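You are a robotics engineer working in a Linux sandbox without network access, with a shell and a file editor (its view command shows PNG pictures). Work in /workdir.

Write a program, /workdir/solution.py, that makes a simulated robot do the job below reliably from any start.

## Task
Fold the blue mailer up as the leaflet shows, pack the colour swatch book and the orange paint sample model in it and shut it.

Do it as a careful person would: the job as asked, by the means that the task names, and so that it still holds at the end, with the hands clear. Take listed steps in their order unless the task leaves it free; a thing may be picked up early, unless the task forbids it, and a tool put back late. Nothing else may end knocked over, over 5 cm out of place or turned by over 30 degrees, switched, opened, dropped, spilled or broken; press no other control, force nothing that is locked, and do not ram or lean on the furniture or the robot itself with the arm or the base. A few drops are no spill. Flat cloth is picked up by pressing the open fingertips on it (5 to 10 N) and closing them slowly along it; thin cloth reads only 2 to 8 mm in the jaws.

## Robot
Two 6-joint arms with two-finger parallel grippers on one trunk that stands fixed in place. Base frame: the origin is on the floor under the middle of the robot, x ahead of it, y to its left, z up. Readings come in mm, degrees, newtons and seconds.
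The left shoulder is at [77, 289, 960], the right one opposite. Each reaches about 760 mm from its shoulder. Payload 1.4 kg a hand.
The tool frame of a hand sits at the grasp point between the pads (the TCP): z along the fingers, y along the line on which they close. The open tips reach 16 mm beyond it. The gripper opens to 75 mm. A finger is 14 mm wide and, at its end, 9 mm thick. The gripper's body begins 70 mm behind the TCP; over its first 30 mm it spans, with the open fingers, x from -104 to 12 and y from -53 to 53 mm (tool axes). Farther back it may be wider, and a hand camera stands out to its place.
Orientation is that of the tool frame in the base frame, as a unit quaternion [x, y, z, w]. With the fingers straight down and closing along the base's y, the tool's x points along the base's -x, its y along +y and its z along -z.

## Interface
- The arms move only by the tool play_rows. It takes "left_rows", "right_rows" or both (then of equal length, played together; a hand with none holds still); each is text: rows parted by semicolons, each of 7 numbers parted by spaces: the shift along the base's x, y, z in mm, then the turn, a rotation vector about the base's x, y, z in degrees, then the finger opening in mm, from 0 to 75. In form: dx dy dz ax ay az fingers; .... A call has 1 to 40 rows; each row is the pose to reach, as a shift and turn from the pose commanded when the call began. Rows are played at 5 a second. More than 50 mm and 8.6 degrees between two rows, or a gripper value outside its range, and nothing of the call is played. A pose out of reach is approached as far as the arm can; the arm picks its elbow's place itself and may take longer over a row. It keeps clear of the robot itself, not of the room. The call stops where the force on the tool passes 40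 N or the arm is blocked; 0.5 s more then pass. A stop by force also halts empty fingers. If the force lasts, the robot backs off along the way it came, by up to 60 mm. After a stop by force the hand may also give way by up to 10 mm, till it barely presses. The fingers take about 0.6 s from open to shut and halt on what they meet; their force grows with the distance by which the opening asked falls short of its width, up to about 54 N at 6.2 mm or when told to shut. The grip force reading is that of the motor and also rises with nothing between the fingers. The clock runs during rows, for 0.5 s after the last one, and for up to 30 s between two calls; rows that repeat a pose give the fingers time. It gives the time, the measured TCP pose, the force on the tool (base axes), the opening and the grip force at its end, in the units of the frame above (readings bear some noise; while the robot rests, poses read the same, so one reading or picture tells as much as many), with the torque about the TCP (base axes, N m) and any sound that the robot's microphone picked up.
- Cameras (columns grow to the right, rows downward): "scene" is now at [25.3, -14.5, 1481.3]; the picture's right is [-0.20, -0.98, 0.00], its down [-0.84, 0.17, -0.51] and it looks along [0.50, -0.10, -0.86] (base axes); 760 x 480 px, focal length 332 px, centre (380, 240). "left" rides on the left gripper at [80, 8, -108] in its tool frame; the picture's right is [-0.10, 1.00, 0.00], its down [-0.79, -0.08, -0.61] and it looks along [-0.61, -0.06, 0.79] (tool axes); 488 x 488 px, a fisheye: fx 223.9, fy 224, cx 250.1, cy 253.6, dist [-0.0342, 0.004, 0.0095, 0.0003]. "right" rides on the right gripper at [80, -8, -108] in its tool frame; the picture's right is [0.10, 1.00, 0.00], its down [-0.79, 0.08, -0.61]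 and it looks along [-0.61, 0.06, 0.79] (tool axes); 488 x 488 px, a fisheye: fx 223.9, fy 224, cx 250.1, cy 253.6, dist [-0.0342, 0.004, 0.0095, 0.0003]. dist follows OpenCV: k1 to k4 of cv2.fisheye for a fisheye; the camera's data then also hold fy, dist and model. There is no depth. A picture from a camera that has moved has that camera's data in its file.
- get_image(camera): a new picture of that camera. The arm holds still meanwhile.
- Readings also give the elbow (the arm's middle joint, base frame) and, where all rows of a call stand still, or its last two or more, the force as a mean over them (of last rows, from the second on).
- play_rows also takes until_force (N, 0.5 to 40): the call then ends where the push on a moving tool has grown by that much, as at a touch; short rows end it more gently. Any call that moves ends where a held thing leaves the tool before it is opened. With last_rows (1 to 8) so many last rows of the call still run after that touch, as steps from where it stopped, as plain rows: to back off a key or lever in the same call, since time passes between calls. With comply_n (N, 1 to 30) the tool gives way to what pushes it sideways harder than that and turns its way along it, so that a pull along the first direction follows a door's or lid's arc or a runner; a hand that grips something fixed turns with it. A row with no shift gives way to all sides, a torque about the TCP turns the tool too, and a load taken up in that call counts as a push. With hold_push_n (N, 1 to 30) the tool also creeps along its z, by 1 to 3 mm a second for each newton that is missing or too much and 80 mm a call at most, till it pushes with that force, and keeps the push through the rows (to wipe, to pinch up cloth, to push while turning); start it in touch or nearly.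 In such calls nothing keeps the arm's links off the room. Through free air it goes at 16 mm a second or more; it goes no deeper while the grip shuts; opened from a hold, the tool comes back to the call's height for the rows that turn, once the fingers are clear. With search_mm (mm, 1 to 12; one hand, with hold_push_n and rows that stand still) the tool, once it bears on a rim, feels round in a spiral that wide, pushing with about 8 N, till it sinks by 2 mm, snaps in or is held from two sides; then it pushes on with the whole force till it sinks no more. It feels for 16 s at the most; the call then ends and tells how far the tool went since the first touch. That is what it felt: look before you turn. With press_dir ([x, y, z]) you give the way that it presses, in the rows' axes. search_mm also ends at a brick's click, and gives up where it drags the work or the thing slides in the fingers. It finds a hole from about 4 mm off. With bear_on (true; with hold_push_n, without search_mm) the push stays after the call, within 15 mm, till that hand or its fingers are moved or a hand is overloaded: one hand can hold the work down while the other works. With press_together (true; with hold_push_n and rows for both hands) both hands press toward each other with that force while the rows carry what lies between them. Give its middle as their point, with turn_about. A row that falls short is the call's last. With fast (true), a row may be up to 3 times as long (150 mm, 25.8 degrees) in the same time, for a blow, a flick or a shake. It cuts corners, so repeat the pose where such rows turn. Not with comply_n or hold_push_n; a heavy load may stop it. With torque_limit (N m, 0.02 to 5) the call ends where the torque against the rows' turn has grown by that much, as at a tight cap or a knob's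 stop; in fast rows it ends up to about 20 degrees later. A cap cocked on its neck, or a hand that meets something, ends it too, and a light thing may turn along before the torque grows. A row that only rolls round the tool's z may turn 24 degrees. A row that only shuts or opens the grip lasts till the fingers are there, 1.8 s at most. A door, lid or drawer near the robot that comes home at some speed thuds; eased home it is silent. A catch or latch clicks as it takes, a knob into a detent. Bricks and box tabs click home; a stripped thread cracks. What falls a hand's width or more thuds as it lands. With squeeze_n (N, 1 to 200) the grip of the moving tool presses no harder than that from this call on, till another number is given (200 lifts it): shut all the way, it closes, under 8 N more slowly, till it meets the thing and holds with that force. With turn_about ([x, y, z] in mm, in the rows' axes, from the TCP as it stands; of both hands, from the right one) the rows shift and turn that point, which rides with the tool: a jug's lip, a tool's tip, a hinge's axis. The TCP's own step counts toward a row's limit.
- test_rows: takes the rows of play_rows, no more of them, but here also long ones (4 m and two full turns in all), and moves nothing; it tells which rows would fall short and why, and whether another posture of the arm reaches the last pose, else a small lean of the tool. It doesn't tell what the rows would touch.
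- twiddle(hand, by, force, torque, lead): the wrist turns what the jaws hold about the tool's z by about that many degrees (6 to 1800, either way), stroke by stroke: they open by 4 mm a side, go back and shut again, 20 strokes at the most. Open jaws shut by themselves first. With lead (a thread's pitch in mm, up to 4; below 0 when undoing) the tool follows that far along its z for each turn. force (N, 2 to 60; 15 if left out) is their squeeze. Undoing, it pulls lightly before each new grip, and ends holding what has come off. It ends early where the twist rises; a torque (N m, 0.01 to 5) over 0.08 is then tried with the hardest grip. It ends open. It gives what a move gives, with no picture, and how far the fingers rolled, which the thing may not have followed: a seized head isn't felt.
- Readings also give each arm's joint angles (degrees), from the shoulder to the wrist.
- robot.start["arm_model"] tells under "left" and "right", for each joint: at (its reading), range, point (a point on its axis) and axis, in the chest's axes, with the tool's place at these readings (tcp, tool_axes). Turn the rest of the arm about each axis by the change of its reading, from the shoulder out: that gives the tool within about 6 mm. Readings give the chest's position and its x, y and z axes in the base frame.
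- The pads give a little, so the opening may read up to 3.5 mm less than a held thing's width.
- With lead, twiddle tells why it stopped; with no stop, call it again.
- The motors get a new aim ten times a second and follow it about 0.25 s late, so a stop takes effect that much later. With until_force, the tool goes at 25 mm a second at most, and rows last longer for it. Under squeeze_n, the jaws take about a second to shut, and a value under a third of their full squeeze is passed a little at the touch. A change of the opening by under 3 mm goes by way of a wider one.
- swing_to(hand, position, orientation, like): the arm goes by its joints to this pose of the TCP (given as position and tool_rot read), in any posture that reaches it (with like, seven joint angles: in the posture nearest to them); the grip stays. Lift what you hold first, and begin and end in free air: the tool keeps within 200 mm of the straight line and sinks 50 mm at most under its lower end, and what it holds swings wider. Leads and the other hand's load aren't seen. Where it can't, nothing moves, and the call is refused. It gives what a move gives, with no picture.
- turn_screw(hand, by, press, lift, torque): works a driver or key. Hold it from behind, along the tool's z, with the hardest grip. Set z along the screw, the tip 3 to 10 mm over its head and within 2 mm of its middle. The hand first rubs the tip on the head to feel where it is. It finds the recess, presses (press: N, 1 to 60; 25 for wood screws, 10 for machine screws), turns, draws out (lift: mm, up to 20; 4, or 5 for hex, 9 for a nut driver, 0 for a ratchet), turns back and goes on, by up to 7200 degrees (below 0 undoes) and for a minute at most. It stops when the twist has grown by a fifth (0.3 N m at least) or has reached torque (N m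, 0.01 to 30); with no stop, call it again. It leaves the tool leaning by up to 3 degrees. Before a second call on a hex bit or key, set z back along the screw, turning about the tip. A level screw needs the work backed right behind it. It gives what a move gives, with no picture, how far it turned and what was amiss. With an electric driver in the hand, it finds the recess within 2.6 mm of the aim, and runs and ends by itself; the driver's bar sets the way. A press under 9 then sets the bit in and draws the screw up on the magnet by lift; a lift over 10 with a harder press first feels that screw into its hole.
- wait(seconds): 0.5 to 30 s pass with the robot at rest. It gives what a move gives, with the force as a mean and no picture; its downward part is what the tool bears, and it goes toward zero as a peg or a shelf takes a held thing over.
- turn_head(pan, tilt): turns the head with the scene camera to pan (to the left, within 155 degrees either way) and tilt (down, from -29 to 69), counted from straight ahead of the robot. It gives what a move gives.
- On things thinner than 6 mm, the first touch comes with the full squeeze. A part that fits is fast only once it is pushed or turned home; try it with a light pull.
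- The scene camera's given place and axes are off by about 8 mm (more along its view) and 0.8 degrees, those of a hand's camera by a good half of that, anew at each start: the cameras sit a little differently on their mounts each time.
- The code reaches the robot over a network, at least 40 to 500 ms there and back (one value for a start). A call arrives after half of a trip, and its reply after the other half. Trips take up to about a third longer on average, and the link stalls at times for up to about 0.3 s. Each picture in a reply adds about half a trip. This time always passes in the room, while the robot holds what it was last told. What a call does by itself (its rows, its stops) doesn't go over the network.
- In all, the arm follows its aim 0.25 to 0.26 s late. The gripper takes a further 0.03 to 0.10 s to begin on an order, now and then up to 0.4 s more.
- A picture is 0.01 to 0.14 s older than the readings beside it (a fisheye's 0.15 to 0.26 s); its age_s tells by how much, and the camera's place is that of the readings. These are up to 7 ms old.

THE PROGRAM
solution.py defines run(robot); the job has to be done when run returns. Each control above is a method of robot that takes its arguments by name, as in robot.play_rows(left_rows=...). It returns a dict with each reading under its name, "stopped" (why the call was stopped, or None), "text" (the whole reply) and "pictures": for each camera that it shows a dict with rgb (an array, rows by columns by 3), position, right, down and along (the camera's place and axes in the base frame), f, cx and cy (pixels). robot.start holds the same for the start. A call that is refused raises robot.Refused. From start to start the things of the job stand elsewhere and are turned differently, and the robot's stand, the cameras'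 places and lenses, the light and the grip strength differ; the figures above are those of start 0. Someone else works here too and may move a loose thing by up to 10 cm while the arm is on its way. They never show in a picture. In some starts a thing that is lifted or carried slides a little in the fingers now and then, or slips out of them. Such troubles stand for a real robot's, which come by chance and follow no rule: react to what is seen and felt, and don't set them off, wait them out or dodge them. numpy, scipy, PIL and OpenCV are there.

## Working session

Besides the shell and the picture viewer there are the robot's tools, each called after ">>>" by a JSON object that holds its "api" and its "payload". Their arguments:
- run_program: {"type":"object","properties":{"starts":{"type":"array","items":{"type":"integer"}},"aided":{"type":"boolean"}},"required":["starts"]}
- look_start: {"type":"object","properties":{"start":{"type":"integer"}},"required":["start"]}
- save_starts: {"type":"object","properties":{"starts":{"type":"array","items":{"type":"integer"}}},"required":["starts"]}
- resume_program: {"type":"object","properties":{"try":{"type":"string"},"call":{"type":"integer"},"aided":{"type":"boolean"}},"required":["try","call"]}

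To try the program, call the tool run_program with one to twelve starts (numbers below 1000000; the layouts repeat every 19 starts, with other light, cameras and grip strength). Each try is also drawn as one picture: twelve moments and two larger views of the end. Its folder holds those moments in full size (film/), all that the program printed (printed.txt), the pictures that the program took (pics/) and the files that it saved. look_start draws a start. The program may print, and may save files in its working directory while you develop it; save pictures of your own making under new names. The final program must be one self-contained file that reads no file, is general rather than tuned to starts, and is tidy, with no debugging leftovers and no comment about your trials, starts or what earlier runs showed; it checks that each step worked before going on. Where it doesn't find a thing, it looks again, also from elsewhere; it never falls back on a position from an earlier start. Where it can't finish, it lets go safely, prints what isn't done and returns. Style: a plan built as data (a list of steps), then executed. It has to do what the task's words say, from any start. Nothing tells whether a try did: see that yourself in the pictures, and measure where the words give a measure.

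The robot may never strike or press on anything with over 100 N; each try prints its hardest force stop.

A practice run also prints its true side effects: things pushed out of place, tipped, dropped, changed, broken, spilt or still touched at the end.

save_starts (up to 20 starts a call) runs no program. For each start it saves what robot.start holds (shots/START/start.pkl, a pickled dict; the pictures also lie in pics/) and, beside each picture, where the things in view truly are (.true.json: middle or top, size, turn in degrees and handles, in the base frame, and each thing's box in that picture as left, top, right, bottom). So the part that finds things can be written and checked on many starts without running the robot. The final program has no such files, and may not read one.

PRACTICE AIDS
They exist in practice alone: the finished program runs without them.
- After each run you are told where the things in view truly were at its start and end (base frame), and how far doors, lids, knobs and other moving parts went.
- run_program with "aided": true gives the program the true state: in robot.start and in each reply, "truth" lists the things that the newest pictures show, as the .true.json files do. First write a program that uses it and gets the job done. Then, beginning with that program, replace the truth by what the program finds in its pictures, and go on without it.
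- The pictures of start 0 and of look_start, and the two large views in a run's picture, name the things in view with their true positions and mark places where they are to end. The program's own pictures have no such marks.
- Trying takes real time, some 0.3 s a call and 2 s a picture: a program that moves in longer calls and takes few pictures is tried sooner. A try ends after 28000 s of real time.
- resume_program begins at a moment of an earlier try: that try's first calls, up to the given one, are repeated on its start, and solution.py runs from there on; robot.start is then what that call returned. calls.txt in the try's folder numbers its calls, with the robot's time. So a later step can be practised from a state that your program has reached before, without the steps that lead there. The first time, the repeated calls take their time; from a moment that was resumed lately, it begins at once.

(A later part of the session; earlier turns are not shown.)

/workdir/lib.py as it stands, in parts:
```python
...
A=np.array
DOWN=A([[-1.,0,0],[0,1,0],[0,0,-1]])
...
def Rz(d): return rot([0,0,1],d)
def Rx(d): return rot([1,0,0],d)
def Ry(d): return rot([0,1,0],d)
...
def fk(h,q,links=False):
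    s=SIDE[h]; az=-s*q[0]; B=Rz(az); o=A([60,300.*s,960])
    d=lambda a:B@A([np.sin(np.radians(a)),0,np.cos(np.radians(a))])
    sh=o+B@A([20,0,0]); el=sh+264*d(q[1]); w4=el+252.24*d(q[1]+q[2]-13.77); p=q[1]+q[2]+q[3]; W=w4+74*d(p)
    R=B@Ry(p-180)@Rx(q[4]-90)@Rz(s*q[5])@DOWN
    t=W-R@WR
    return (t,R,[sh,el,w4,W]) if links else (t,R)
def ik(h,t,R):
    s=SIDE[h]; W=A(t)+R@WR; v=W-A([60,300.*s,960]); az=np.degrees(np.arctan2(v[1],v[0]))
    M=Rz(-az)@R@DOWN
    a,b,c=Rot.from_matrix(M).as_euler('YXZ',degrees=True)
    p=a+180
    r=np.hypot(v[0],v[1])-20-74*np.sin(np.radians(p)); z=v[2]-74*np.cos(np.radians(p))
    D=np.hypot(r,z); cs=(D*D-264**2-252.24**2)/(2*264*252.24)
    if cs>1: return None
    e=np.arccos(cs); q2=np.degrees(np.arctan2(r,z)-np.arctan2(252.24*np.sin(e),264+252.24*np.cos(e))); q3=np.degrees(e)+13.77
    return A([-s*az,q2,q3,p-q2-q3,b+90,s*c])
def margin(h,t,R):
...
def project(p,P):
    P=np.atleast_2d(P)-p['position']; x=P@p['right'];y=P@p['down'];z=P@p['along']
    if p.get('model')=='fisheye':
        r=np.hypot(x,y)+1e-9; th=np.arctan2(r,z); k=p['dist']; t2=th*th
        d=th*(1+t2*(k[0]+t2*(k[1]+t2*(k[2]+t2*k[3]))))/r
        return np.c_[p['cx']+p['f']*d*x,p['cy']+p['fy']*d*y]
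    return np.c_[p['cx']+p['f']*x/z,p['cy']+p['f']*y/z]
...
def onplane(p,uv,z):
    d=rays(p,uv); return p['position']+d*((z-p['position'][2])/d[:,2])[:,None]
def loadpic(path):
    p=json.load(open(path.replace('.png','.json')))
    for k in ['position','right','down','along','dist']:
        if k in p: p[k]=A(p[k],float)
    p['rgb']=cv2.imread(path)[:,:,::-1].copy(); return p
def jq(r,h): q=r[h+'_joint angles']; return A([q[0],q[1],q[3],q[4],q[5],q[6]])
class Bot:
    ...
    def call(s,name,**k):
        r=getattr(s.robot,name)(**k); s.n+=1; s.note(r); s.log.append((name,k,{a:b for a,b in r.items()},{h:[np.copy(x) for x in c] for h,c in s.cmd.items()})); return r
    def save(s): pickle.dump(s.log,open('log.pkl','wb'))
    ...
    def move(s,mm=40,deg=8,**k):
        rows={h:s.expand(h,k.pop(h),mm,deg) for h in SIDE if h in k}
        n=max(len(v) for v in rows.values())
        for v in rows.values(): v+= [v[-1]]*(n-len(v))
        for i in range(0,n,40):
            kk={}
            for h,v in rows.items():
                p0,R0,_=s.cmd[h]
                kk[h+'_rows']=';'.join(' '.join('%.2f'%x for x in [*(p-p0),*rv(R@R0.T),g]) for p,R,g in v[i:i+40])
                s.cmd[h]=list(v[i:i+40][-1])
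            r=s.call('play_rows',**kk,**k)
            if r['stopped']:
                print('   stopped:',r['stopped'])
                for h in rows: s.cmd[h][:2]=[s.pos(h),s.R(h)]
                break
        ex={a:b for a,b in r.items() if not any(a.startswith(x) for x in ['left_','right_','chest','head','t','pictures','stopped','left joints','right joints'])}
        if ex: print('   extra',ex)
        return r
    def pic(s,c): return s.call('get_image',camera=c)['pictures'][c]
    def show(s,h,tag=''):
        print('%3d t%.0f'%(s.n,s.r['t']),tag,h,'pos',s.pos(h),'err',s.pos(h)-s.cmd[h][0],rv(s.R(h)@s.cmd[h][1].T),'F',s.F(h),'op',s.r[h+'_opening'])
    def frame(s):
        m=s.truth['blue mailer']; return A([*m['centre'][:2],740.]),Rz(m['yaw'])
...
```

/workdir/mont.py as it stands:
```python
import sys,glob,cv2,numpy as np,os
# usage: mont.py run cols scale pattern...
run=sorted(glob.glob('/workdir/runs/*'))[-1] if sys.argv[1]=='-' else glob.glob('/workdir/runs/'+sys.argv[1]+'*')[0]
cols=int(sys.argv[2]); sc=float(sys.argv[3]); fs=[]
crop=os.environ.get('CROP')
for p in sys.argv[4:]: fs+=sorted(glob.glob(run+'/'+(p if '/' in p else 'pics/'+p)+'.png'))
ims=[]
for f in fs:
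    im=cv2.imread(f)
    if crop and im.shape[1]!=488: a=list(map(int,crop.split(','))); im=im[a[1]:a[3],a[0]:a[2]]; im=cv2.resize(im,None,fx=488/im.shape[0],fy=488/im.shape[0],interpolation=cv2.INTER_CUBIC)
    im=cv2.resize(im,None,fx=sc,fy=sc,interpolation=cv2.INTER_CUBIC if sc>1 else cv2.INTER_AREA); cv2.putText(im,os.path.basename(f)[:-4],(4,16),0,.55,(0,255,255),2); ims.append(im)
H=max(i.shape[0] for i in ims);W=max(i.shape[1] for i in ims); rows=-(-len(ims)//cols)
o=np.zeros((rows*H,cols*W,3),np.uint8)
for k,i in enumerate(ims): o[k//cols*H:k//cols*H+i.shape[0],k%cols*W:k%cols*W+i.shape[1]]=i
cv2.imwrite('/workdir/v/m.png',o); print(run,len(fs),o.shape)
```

View /workdir/v/m.png

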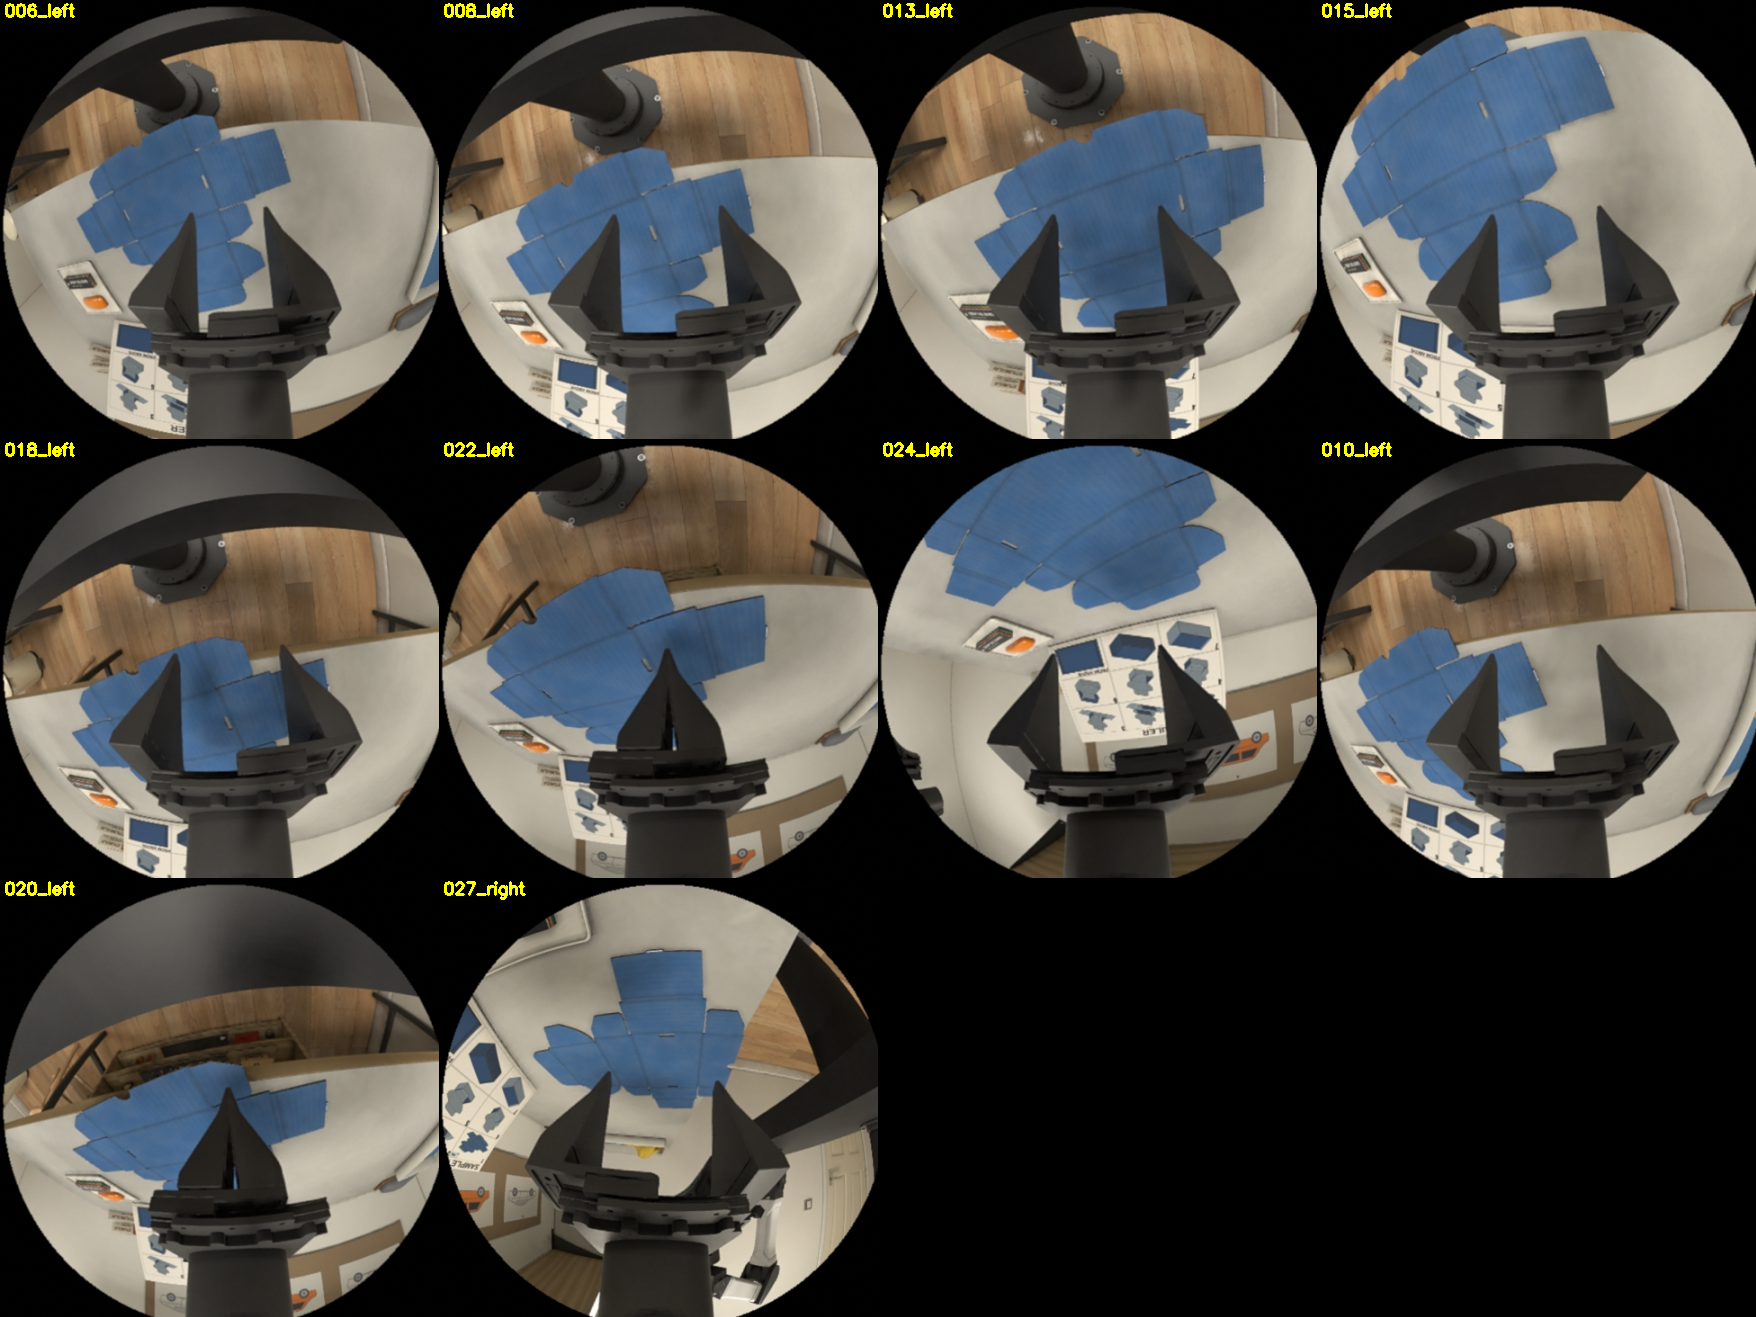

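```bash
cd /workdir && cat > /tmp/r.py <<'EOF'
import sys; sys.path.insert(0,'/workdir')
from lib import *
def rect(p,c,B,z=743,s=2,box=(-240,240,-140,290)):
    X,Y=np.meshgrid(np.arange(box[0],box[1],1/s),np.arange(box[3],box[2],-1/s))
    P=np.c_[X.ravel(),Y.ravel(),0*X.ravel()]@B.T+[c[0],c[1],z]
    uv=project(p,P).astype(np.float32)
    im=cv2.remap(p['rgb'],uv[:,0].reshape(X.shape),uv[:,1].reshape(X.shape),cv2.INTER_CUBIC)[:,:,::-1].copy()
    f=lambda x,y:(int((x-box[0])*s),int((box[3]-y)*s))
    for x in [-156.2,-149.3,-88.3,88.3,149.3,156.2]: cv2.line(im,f(x,-51.5),f(x,51.5),(0,255,255),1)
    for y in [-51.5,51.5,112.4,212]: cv2.line(im,f(-77,y),f(77,y),(0,255,255),1)
    return im
ims=[rect(loadpic(f'runs/003_start16/pics/{n}.png'),[379,108],Rz(-80),s=1.7) for n in ['004_scene','015_left','024_left','027_right']]
cv2.imwrite('v/m.png',np.vstack([np.hstack(ims[:2]),np.hstack(ims[2:])]))
EOF
ls runs/003_start16/pics | grep png | tr '\n' ' '; python3 /tmp/r.py
```

```text
000_left.png 000_right.png 000_scene.png 004_scene.png 006_left.png 008_left.png 010_left.png 013_left.png 015_left.png 018_left.png 020_left.png 022_left.png 024_left.png 027_right.png 028_scene.png 030_right.png 033_left.png 034_scene.png 
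```

View /workdir/v/m.png

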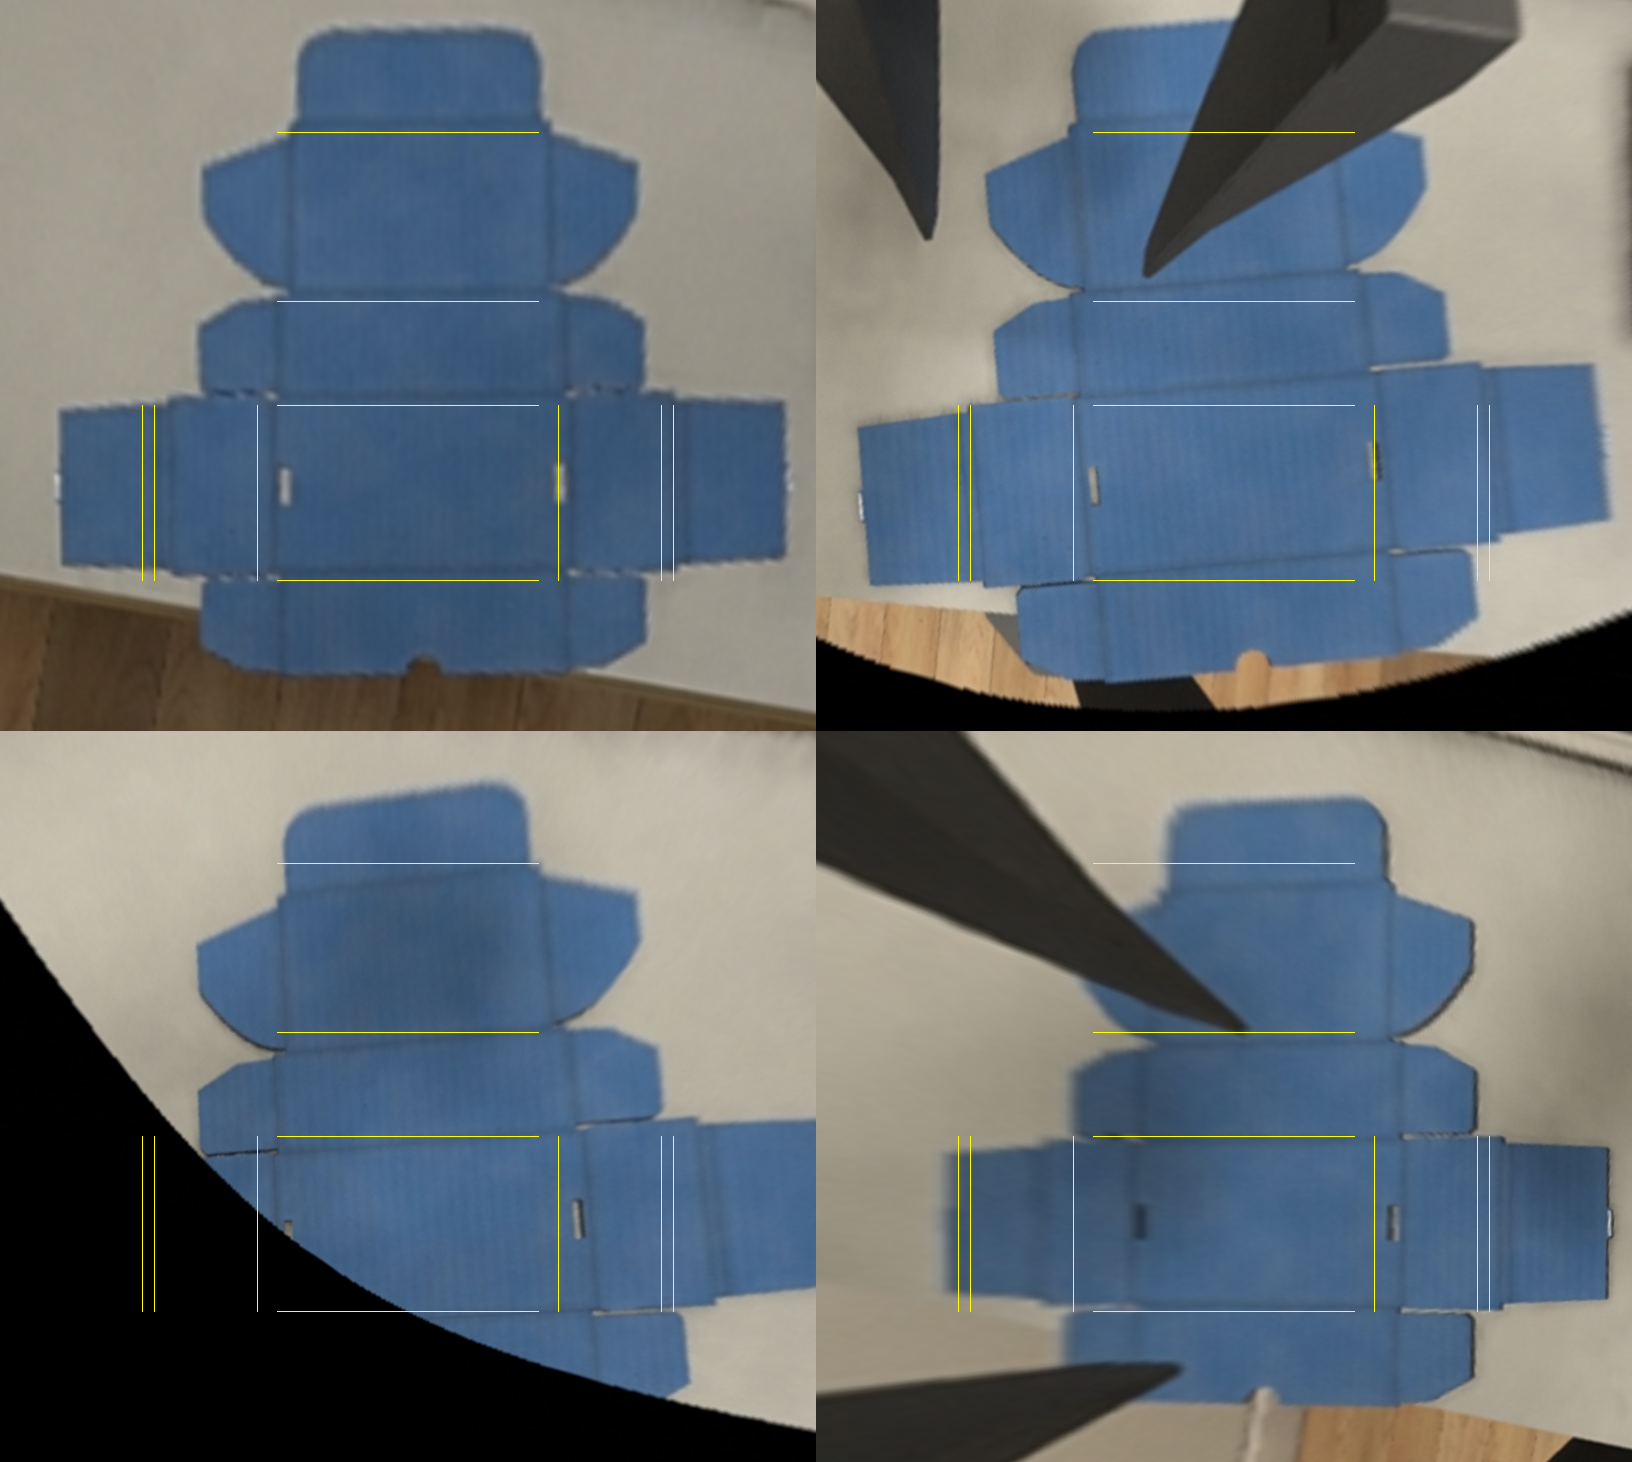

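```bash
cd /workdir && cat > flat.py <<'EOF'
from lib import *
from scipy.ndimage import map_coordinates, gaussian_filter
from scipy.optimize import least_squares
# right half of the outline, from the front middle to the tip of the flap
HALF=A([(10,-112),(85,-112),(105,-109),(131,-96),(131,-58),(127,-54),(95,-54),(95,-52),(149,-52),(150,-48.5),(213.5,-45.5),(213.5,-11),(213.5,11),(213.5,45.5),(150,48.5),(149,52),(95,52),(95,54),(127,54),(131,58),(131,96),(105,109),(85,112),(85,114.5),(97,120),(113,135),(128,160),(128,189),(77,208),(72,213),(72,252),(67,264),(55,269),(0,269)],float)
SKIP={5,6,7,11,15,16,17,22,8,14,28}
def segs(H):
    S=[(H[i],H[i+1]) for i in range(len(H)-1) if i not in SKIP]
    return S+[(b*[-1,1],a*[-1,1]) for a,b in S]
def samples(H,step=4):
    P=[];N=[];I=[]
    for k,(a,b) in enumerate(segs(H)):
        L=np.linalg.norm(b-a); n=max(1,int(L/step)); d=(b-a)/L
        for f in (np.arange(n)+.5)/n:
            if L>20 and min(f,1-f)*L<3: continue
            P.append(a+(b-a)*f); N.append([d[1],-d[0]]); I.append(k)
    return A(P),A(N),A(I)
def chan(p):
    im=p['rgb'].astype(np.float32); return im
def moved(p,x):
    R=Rot.from_rotvec(x[3:6]).as_matrix(); q=dict(p); q['position']=p['position']+x[:3]
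    for k in ['right','down','along']: q[k]=R@p[k]
    return q
def edges(p,P,N,reach):
    im=p['rgb'].astype(np.float32); u=project(p,P); v=project(p,P+N*.5)-u
    T=project(p,P+np.cross(N,[0,0,1])*.5)-u; n=np.c_[T[:,1],-T[:,0]]; n/=np.linalg.norm(n,axis=1)[:,None]; n*=np.sign(np.sum(n*v,1))[:,None]
    s=np.arange(-reach-3,reach+3.01,.5); G=u[:,None]+s[None,:,None]*n[:,None]
    C=np.stack([map_coordinates(im[:,:,c],[G[...,1],G[...,0]],order=1) for c in range(3)],-1)
    bl=(C[...,2]-C[...,0]); blue=bl/(C.sum(-1)+30)>.1; grey=(bl/(C.sum(-1)+30)<.04)&(C.sum(-1)>200)
    g=bl[:,4:-8]+bl[:,5:-7]-bl[:,7:-5]-bl[:,8:-4]; ok=blue[:,0:-12]&grey[:,12:]
    g=np.where(ok,g,0); k=g.argmax(1); i=np.arange(len(P)); good=(g[i,k]>15)&(k>0)&(k<g.shape[1]-1)
    k=np.clip(k,1,g.shape[1]-2); a,b,c=g[i,k-1],g[i,k],g[i,k+1]; d=s[6:-6][k]+.5*np.clip(.5*(a-c)/(a-2*b+c-1e-6),-.5,.5)
    return u+n*d[:,None],n,good
def fit(p,c,B,H=HALF,x=None):
    P,N,I=samples(H); P=np.c_[P,0*P[:,0]]@B.T+[c[0],c[1],742.5]; N=np.c_[N,0*N[:,0]]@B.T
    x=np.zeros(6) if x is None else x
    for reach in [30,20,12,6,3,2]:
        e,n,g=edges(moved(p,x),P,N,reach)
        f=lambda x:np.r_[np.sum((project(moved(p,x),P[g])-e[g])*n[g],1),x[:3]/30,x[3:]/.1]
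        x=least_squares(f,x,loss='soft_l1',f_scale=max(.5,reach/8),x_scale=[1,1,1,.003,.003,.003]).x
    return x,g.sum(),np.sqrt(np.median(f(x)**2))*1.48,(e,n,g,I,P,N)
EOF
cat > /tmp/f.py <<'EOF'
import sys,glob; sys.path.insert(0,'/workdir')
from flat import *
c=[379,108];B=Rz(-80)
log=pickle.load(open('runs/003_start16/log.pkl','rb'))
obs=[]
last=None
for name,k,r,cmd in log:
    if 'left_position' in r: last=r
    if name!='get_image': continue
    h=k['camera'];p=r['pictures'][h]
    x,n,rms,d=fit(p,c,B)
    q=moved(p,x)
    if h=='scene': print(h,n,'%.2f'%rms,x[:3],np.degrees(x[3:])); obs.append((q,d)); continue
    t=A(last[h+'_position']);R=Rot.from_quat(last[h+'_tool_rot']).as_matrix();dR=Rot.from_rotvec(x[3:]).as_matrix()
    tt=q['position']+dR@(t-p['position'])
    print(h,n,'%.2f'%rms,'tcp err',tt-t,np.degrees(x[3:]),'dq',ik(h,tt,dR@R)-ik(h,t,R),'q',jq(last,h))
    if n>100 and rms<1: obs.append((q,d))
S=segs(HALF);M=len(S)//2
off=[[] for _ in range(M)]
for q,(e,n,g,I,P,N) in obs:
    W=onplane(q,e,742.5); d=np.sum((W-P)*N,1); L=(P-[*c,0])@B
    for i in np.where(g)[0]: off[I[i]%M].append((d[i],abs(L[i,0]),L[i,1]))
for k in range(M):
    o=A(off[k]); a,b=S[k]; t=(o[:,1:]-a)@(b-a)/np.sum((b-a)**2)
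    print(a,b,len(o),'%.1f %.1f'%(np.median(o[t<=.5,0]),np.median(o[t>=.5,0])))
EOF
python3 /tmp/f.py
```

```text
scene 228 0.15 [-15.6   6.2  -1. ] [ 0.3 -0.5 -0.5]
left 210 0.29 tcp err [-4.7 -1.2 -3. ] [-0.1 -1.7 -4.7] dq [ 1.4 -2.4  3.7 -2.9  1.1 -3.2] q [10.2 34.3 73.4 87.5 87.4  9.7]
left 153 0.19 tcp err [ 0.2 -0.8 -1.4] [-0.3 -1.  -4.8] dq [ 1.3 -0.4  0.5 -0.9  0.9 -3.4] q [ 13.9  28.  102.5  65.3  86.4  13.5]
left 213 0.22 tcp err [ 0.4 -3.4 -2.9] [-0.4 -0.9 -4.7] dq [ 1.7 -0.7  1.3 -1.6  0.4 -3.1] q [ -8.1  24.4 112.1  59.5  92.   -7.5]
left 171 0.32 tcp err [-0.5  0.1 -4.8] [-0.  -1.5 -4.8] dq [ 1.1 -0.3  1.2 -1.9  1.3 -3.5] q [30.1 36.4 91.  61.6 84.7 29.5]
left 231 0.53 tcp err [-3.6 -6.3 -1.9] [ 0.2 -1.4 -4.9] dq [ 1.6 -2.6  4.8 -3.6  0.9 -3.2] q [ 6.7 58.7 50.7 81.1 88.4  6.7]
left 120 0.21 tcp err [ 2.2 -0.8 -3.3] [-0.4 -0.9 -4.7] dq [ 1.3  0.4 -0.2 -1.   0.8 -3.3] q [ 18.5  22.4 121.5  50.9  85.4  17.8]
left 131 0.19 tcp err [-0.8 -1.3 -1.9] [ 1.6 -0.2 -4.6] dq [ 1.8  0.8 -0.3 -0.2  1.1 -2.9] q [ 23.8   3.8 144.5  23.5  93.4  23.7]
left 187 0.24 tcp err [-2.3 -3.8 -1.7] [ 1.6 -1.  -4.6] dq [ 2.3 -0.3  0.9 -1.2  1.5 -2.6] q [ 17.2  12.9 133.6  24.4  92.8  17.3]
left 182 0.42 tcp err [-2.4 -1.4 -3.5] [ 3.6 -1.9 -2.9] dq [ 1.7  0.   1.2 -1.5  2.5 -3.5] q [ 28.6  10.6 117.7  13.5  95.4   7.3]
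right 253 0.39 tcp err [-4.4  4.2  5. ] [ 1.8 -0.5  0.2] dq [ 0.3 -1.7  1.8 -1.6  1.3  0.5] q [ 28.3  24.3  98.5  42.2  64.2 -57.6]
scene 144 0.16 [-15.3   9.8   0.2] [ 0.1 -0.4 -0.6]
right 254 0.43 tcp err [-5.   6.   5.2] [ 1.9 -0.6  0.5] dq [ 0.5 -1.8  1.8 -1.7  1.3  0.5] q [ 28.4  24.3  98.5  42.1  64.2 -57.7]
left 146 0.26 tcp err [ 1.1 -2.9 -3.3] [ 0.8 -3.8 -3.5] dq [ 1.4 -0.8  1.5 -2.2  1.3 -3.2] q [ 17.7  -2.4 127.1  41.1  53.5 -67.5]
scene 199 0.13 [-15.7   7.3  -0.6] [ 0.2 -0.4 -0.5]
[  10. -112.] [  85. -112.] 315 0.0 -0.0
[  85. -112.] [ 105. -109.] 54 -1.2 -0.8
[ 105. -109.] [131. -96.] 101 -0.3 -0.8
[131. -96.] [131. -58.] 179 0.4 0.3
[131. -58.] [127. -54.] 21 nan -0.9
[150.  -48.5] [213.5 -45.5] 351 0.3 0.1
[213.5 -45.5] [213.5 -11. ] 168 0.1 0.1
[213.5  11. ] [213.5  45.5] 154 0.2 0.3
[213.5  45.5] [150.   48.5] 311 0.1 0.1
[127.  54.] [131.  58.] 17 -0.8 nan
[131.  58.] [131.  96.] 160 0.6 0.5
[131.  96.] [105. 109.] 108 -0.4 0.3
[105. 109.] [ 85. 112.] 60 -0.5 -1.1
[ 85.  114.5] [ 97. 120.] 48 -2.6 -2.4
[ 97. 120.] [113. 135.] 59 -1.1 -0.8
[113. 135.] [128. 160.] 99 0.3 1.1
[128. 160.] [128. 189.] 81 0.4 0.4
[128. 189.] [ 77. 208.] 179 -0.9 -1.0
[ 72. 213.] [ 72. 252.] 105 0.0 -0.1
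[ 72. 252.] [ 67. 264.] 42 -1.0 -1.0
[ 67. 264.] [ 55. 269.] 44 -1.5 -0.8
[ 55. 269.] [  0. 269.] 166 0.1 -0.0
numpy/_core/fromnumeric.py:3860: RuntimeWarning: Mean of empty slice.
  return _methods._mean(a, axis=axis, dtype=dtype,
numpy/_core/_methods.py:144: RuntimeWarning: invalid value encountered in scalar divide
  ret = ret.dtype.type(ret / rcount)
```

```bash
cd /workdir && cat > solution.py <<'EOF'
import sys; sys.path.insert(0,'/workdir')
from lib import *
def run(robot):
    b=Bot(robot); c,B=b.frame()
    b.call('turn_head',pan=0,tilt=60)
    # right camera looks along +y at the left fingers
    RR=Rz(90)@Ry(-60)@DOWN
    print(ik('right',[330,-10,830],RR))
    b.move(left=[([330,130,900],DOWN,0)],right=[([330,-150,900],RR,75)])
    b.move(left=[([330,70,880],DOWN,0)],right=[([330,-10,825],RR,75)]); b.pic('right'); b.pic('scene')
    b.move(left=[([330,60,880],Rz(90)@DOWN,0)]); b.pic('right')
    b.move(left=[([330,60,880],Rz(90)@DOWN,30)]); b.pic('right')
    b.move(left=[([330,70,880],Rz(45)@DOWN,30)]); b.pic('right')
    b.move(left=[([330,250,880],DOWN,0)],right=[([330,-150,900],RR,75)])
    b.move(left=[([350,400,780],DOWN,0)]); b.show('left')
    for z in [765,762,760,758,756,754,752,750,748,746,744,748,752,756,760,764]:
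        b.move(left=[([350,400,z],),(None,),(None,)]); b.show('left',z)
    b.move(left=[([350,400,780],DOWN,0)]); b.show('left')
    r=b.move(left=[([350,400,740],DOWN,0)],mm=5,until_force=4); print(r['text'])
    b.move(left=[(None,),(None,),(None,)]); b.show('left')
    b.move(left=[(b.cmd['left'][0]+[0,0,20],),(None,),(None,)]); b.show('left')
    b.save()
EOF
python3 - <<'EOF'
import re
s=open('/workdir/lib.py').read()
s=s.replace("""            if r['stopped']:
                print('   stopped:',r['stopped'])""","""            if r['stopped'] or any('out of reach' in a for a in r):
                print('   stopped:',r['stopped'])""")
s=s.replace("Rx(q[4]-90)@Rz(s*q[5])","Rx(s*(q[4]-90))@Rz(s*q[5])").replace("p-q2-q3,b+90,s*c]","p-q2-q3,s*b+90,s*c]")
open('/workdir/lib.py','w').write(s)
EOF
```

```text
(no output)
```

>>> {"api": "run_program", "payload": {"starts": [16], "aided": true}}

```text
start 16: the program ran to its end; ended at 41 s after 33 calls; force stops 0; side effects: none; picture: runs/004_start16/film.png
truly, at the start (base frame, mm): blue mailer middle [379.0, 108.0, 741.0], turned -80.0 degrees; colour swatch book middle [533.0, -203.0, 752.0], turned 93.0 degrees; blue mailer inside top [383.0, 108.0, 743.0], turned -80.0 degrees; orange paint sample model middle [609.0, -196.0, 753.0], turned 98.0 degrees; blue mailer front wall middle [299.0, 93.0, 741.0], turned to 0.0 degrees (shut 90.0, open 0.0); blue mailer left front ear middle [281.0, 199.0, 741.0], turned to -0.0 degrees (shut 90.0, open 0.0); blue mailer left outer wall middle [358.0, 225.0, 741.0], turned to -0.0 degrees (shut 90.0, open 0.0); blue mailer right front ear middle [319.0, -12.0, 741.0], turned to -0.0 degrees (shut 90.0, open 0.0); blue mailer left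 wall top middle [353.0, 258.0, 741.0], turned to -0.0 degrees (shut 90.0, open 0.0); blue mailer back wall middle [460.0, 122.0, 741.0], turned to -0.0 degrees (shut 90.0, open 0.0); blue mailer right outer wall middle [400.0, -10.0, 741.0], turned to -0.0 degrees (shut 90.0, open 0.0); blue mailer left back ear middle [440.0, 227.0, 741.0], turned to 0.0 degrees (shut 90.0, open 0.0); blue mailer left inner wall middle [347.0, 290.0, 741.0], turned to -0.0 degrees (shut 90.0, open 0.0); blue mailer right wall top middle [406.0, -43.0, 741.0], turned to -0.0 degrees (shut 90.0, open 0.0); blue mailer right back ear middle [477.0, 16.0, 741.0], turned to 0.0 degrees (shut 90.0, open 0.0); blue mailer right inner wall middle [412.0, -75.0, 741.0], turned to -0.0 degrees (shut 90.0, open 0.0)
truly, at the end (base frame, mm): blue mailer middle [379.0, 108.0, 741.0], turned -80.0 degrees; colour swatch book middle [533.0, -203.0, 752.0], turned 93.0 degrees; blue mailer inside top [383.0, 108.0, 743.0], turned -80.0 degrees; orange paint sample model middle [609.0, -196.0, 753.0], turned 98.0 degrees; blue mailer left inner wall middle [347.0, 290.0, 741.0], turned to -0.0 degrees (shut 90.0, open 0.0); blue mailer left wall top middle [353.0, 258.0, 741.0], turned to -0.0 degrees (shut 90.0, open 0.0); blue mailer left outer wall middle [358.0, 225.0, 741.0], turned to -0.0 degrees (shut 90.0, open 0.0); blue mailer left back ear middle [440.0, 227.0, 741.0], turned to 0.0 degrees (shut 90.0, open 0.0); blue mailer right inner wall middle [412.0, -75.0, 741.0], turned to -0.0 degrees (shut 90.0, open 0.0); blue mailer right wall top middle [406.0, -43.0, 741.0], turned to -0.0 degrees (shut 90.0, open 0.0); blue mailer right front ear middle [319.0, -12.0, 741.0], turned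 to -0.0 degrees (shut 90.0, open 0.0); blue mailer left front ear middle [281.0, 199.0, 741.0], turned to -0.0 degrees (shut 90.0, open 0.0); blue mailer right outer wall middle [400.0, -10.0, 741.0], turned to -0.0 degrees (shut 90.0, open 0.0); blue mailer left lid wing middle [522.0, 234.0, 741.0], turned to 0.0 degrees (shut 90.0, open 0.0); blue mailer right back ear middle [477.0, 16.0, 741.0], turned to 0.0 degrees (shut 90.0, open 0.0); blue mailer front wall middle [299.0, 93.0, 741.0], turned to 0.0 degrees (shut 90.0, open 0.0)
truly, parts that move: blue mailer front wall turns from 90 (shut) to 0 (open) degrees: 0 at the start, 0 to 0 on the way, 0 at the end; blue mailer left front ear turns from 90 (shut) to 0 (open) degrees: -0 at the start, -0 to -0 on the way, -0 at the end; blue mailer left outer wall turns from 90 (shut) to 0 (open) degrees: -0 at the start, -0 to -0 on the way, -0 at the end; blue mailer right front ear turns from 90 (shut) to 0 (open) degrees: -0 at the start, -0 to -0 on the way, -0 at the end; blue mailer left wall top turns from 90 (shut) to 0 (open) degrees: -0 at the start, -0 to -0 on the way, -0 at the end; blue mailer back wall turns from 90 (shut) to 0 (open) degrees: -0 at the start, -0 to -0 on the way, -0 at the end; blue mailer right outer wall turns from 90 (shut) to 0 (open) degrees: -0 at the start, -0 to -0 on the way, -0 at the end; blue mailer left back ear turns from 90 (shut) to 0 (open) degrees: 0 at the start, 0 to 0 on the way, 0 at the end
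rr [1.  0.2 4.1] [-0.   0.2  0.3] F [ 0.  -0.3  0.7] op 0.1
 20 t25 752 left pos [351.4 399.8 756. ] err [ 1.4 -0.2  4. ] [-0.   0.2  0.3] F [0.2 0.2 1.8] op 0.1
 21 t26 750 left pos [351.4 399.8 755.9] err [ 1.4 -0.2  5.9] [-0.   0.1  0.3] F [-0.3  0.2  2.9] op 0.1
 22 t27 748 left pos [351.5 399.9 755.8] err [ 1.5 -0.1  7.8] [-0.   0.1  0.3] F [-0.6 -0.   4.2] op 0.1
 23 t29 746 left pos [351.4 400.2 755.7] err [1.4 0.2 9.7] [-0.   0.1  0.3] F [-0.2 -0.2  5.4] op 0.1
 24 t30 744 left pos [351.4 399.9 755.6] err [ 1.4 -0.1 11.6] [-0.   0.1  0.3] F [-1.  -0.4  7. ] op 0.1
 25 t31 748 left pos [351.5 399.7 755.7] err [ 1.5 -0.3  7.7] [-0.   0.1  0.2] F [-0.1 -0.   4.3] op 0.1
 26 t32 752 left pos [351.5 399.5 756. ] err [ 1.5 -0.5  4. ] [-0.   0.1  0.2] F [0.4 0.1 2.1] op 0.1
 27 t34 756 left pos [351.3 399.4 756.2] err [ 1.3 -0.6  0.2] [-0.   0.2  0.2] F [ 0.8  0.2 -0.7] op 0.1
 28 t35 760 left pos [350.1 399.9 758.2] err [ 0.1 -0.1 -1.8] [-0.   0.5  0.3] F [ 0.5  0.1 -0.8] op 0.1
 29 t36 764 left pos [348.9 399.  762.1] err [-1.1 -1.  -1.9] [-0.1  0.6  0.3] F [ 0.2  0.1 -0.7] op 0.1
 30 t37  left pos [346.7 399.  778.1] err [-3.3 -1.  -1.9] [-0.2  0.8  0.3] F [ 0.2  0.2 -2.9] op 0.1
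   stopped: stopped in row 8 (left hand): the force on the tool changed by as much as was asked; the commanded pose now lies on the row's line, as far along as the tool got
t: 38.9
left_position: [351.0, 399.8, 755.9]
left_tool_rot: [-0.002, 1.0, 0.0, -0.002]
left_force: [0.9, 0.0, 0.5]
left_torque: [-0.06, 0.02, 0.01]
left_opening: 0.1
left_finger_force: 42.3
left_joint angles: [-16.5, 35.3, 0.0, 113.7, 31.1, 90.1, -16.3]
left_elbow: [224.8, 348.6, 1175.6]
right_position: [328.1, -148.8, 897.9]
right_tool_rot: [-0.613, 0.615, 0.353, 0.348]
right_force: [-0.2, 0.2, -1.6]
right_torque: [0.01, 0.04, -0.02]
right_opening: 74.8
right_finger_force: 0.1
right_joint angles: [6.4, 4.7, 0.0, 130.1, 34.9, 31.1, -77.5]
right_elbow: [101.0, -295.1, 1221.0]
left joints allow a turn about the tool's z of: [100.0, -140.0]
chest position: [-0.0, -0.2, 960.1]
chest axes: [[1.0, 0.0, 0.0], [0.0, 1.0, 0.0], [0.0, 0.0, 1.0]]
head pan, tilt: [0.0, 59.9]
stopped in row 8 (left hand): the force on the tool changed by as much as was asked; the commanded pose now lies on the row's line, as far along as the tool got
 32 t40  left pos [351.  399.8 755.9] err [0. 0. 0.] [0. 0. 0.] F [0.8 0.3 0.7] op 0.1
 33 t41  left pos [347.1 398.2 773.3] err [-3.9 -1.6 -2.6] [-0.1  0.3  0. ] F [ 0.1  0.3 -1.4] op 0.1
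```

```bash
cd /workdir && python3 mont.py - 2 1.7 '00[1-9]_right' '01*_right'
```

```text
/workdir/runs/004_start16 4 (1660, 1660, 3)
```

View /workdir/v/m.png

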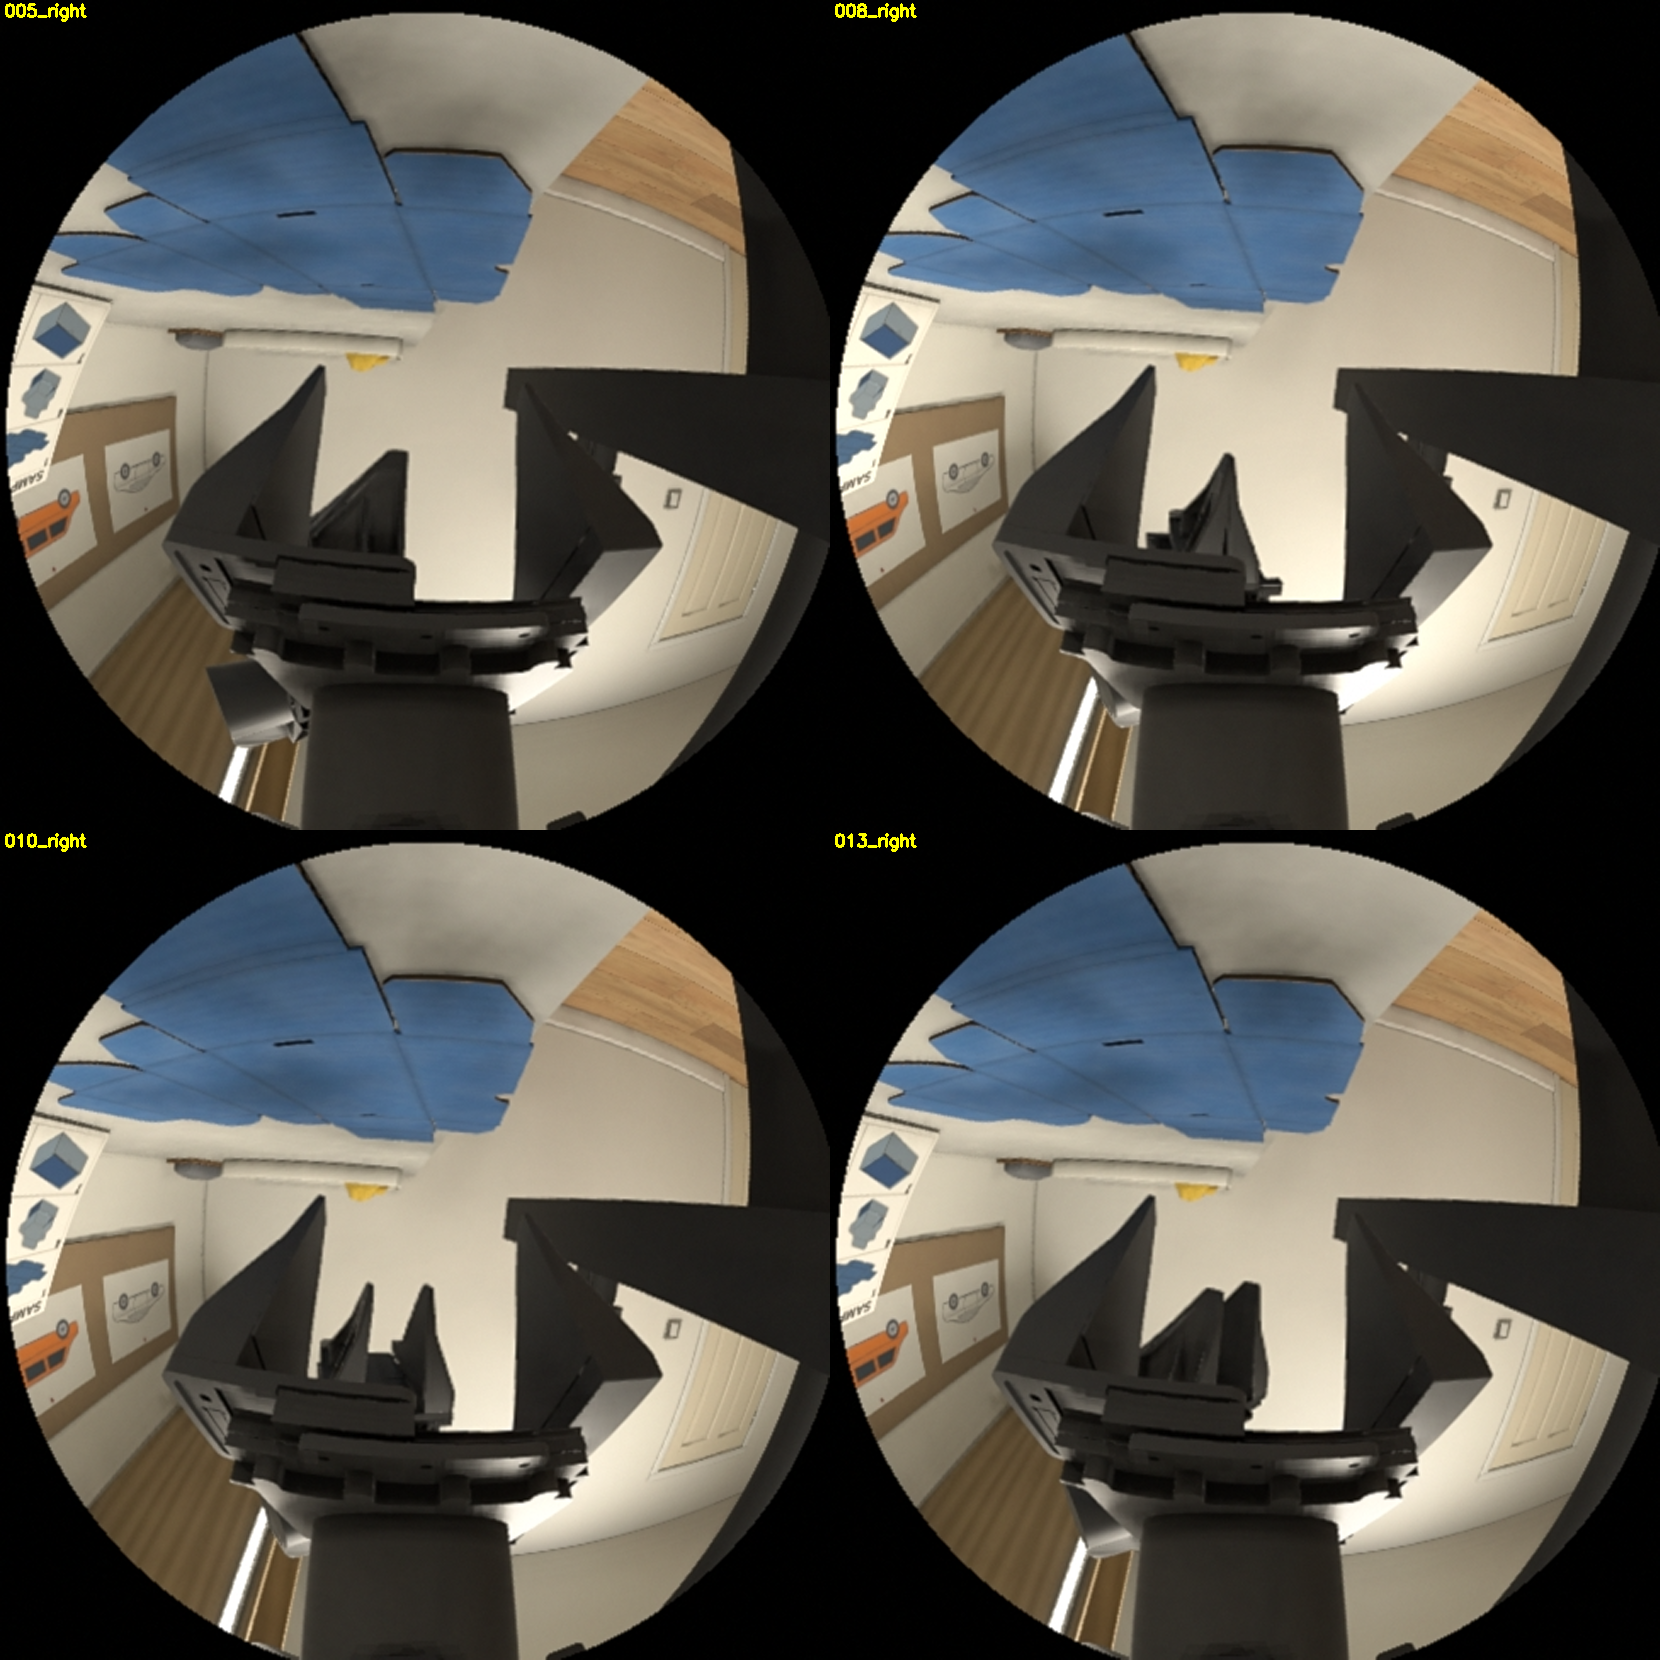

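```bash
cd /workdir && cat > /tmp/r.py <<'EOF'
import sys; sys.path.insert(0,'/workdir')
from lib import *
ims=[]
s=.36
for i in range(19):
    p=loadpic(f'shots/{i}/pics/000_scene.png')
    X,Y=np.meshgrid(np.arange(950,50,-1/s),np.arange(750,-450,-1/s),indexing='ij')
    uv=project(p,np.c_[X.ravel(),Y.ravel(),0*X.ravel()+740]).astype(np.float32)
    im=cv2.remap(p['rgb'],uv[:,0].reshape(X.shape),uv[:,1].reshape(X.shape),cv2.INTER_LINEAR)[:,:,::-1].copy()
    f=lambda x,y:(int((750-y)*s),int((950-x)*s))
    for y in (300,-300):
        cv2.circle(im,f(60,y),int(490*s),(0,200,0),1); cv2.circle(im,f(60,y),int(660*s),(0,0,255),1)
    cv2.line(im,f(50,0),f(950,0),(255,255,255),1)
    cv2.putText(im,str(i),(5,25),0,.9,(0,255,255),2); ims.append(im)
ims.append(0*im)
cv2.imwrite('v/m.png',np.vstack([np.hstack(ims[k*4:k*4+4]) for k in range(5)]))
EOF
python3 /tmp/r.py
```

```text
(no output)
```

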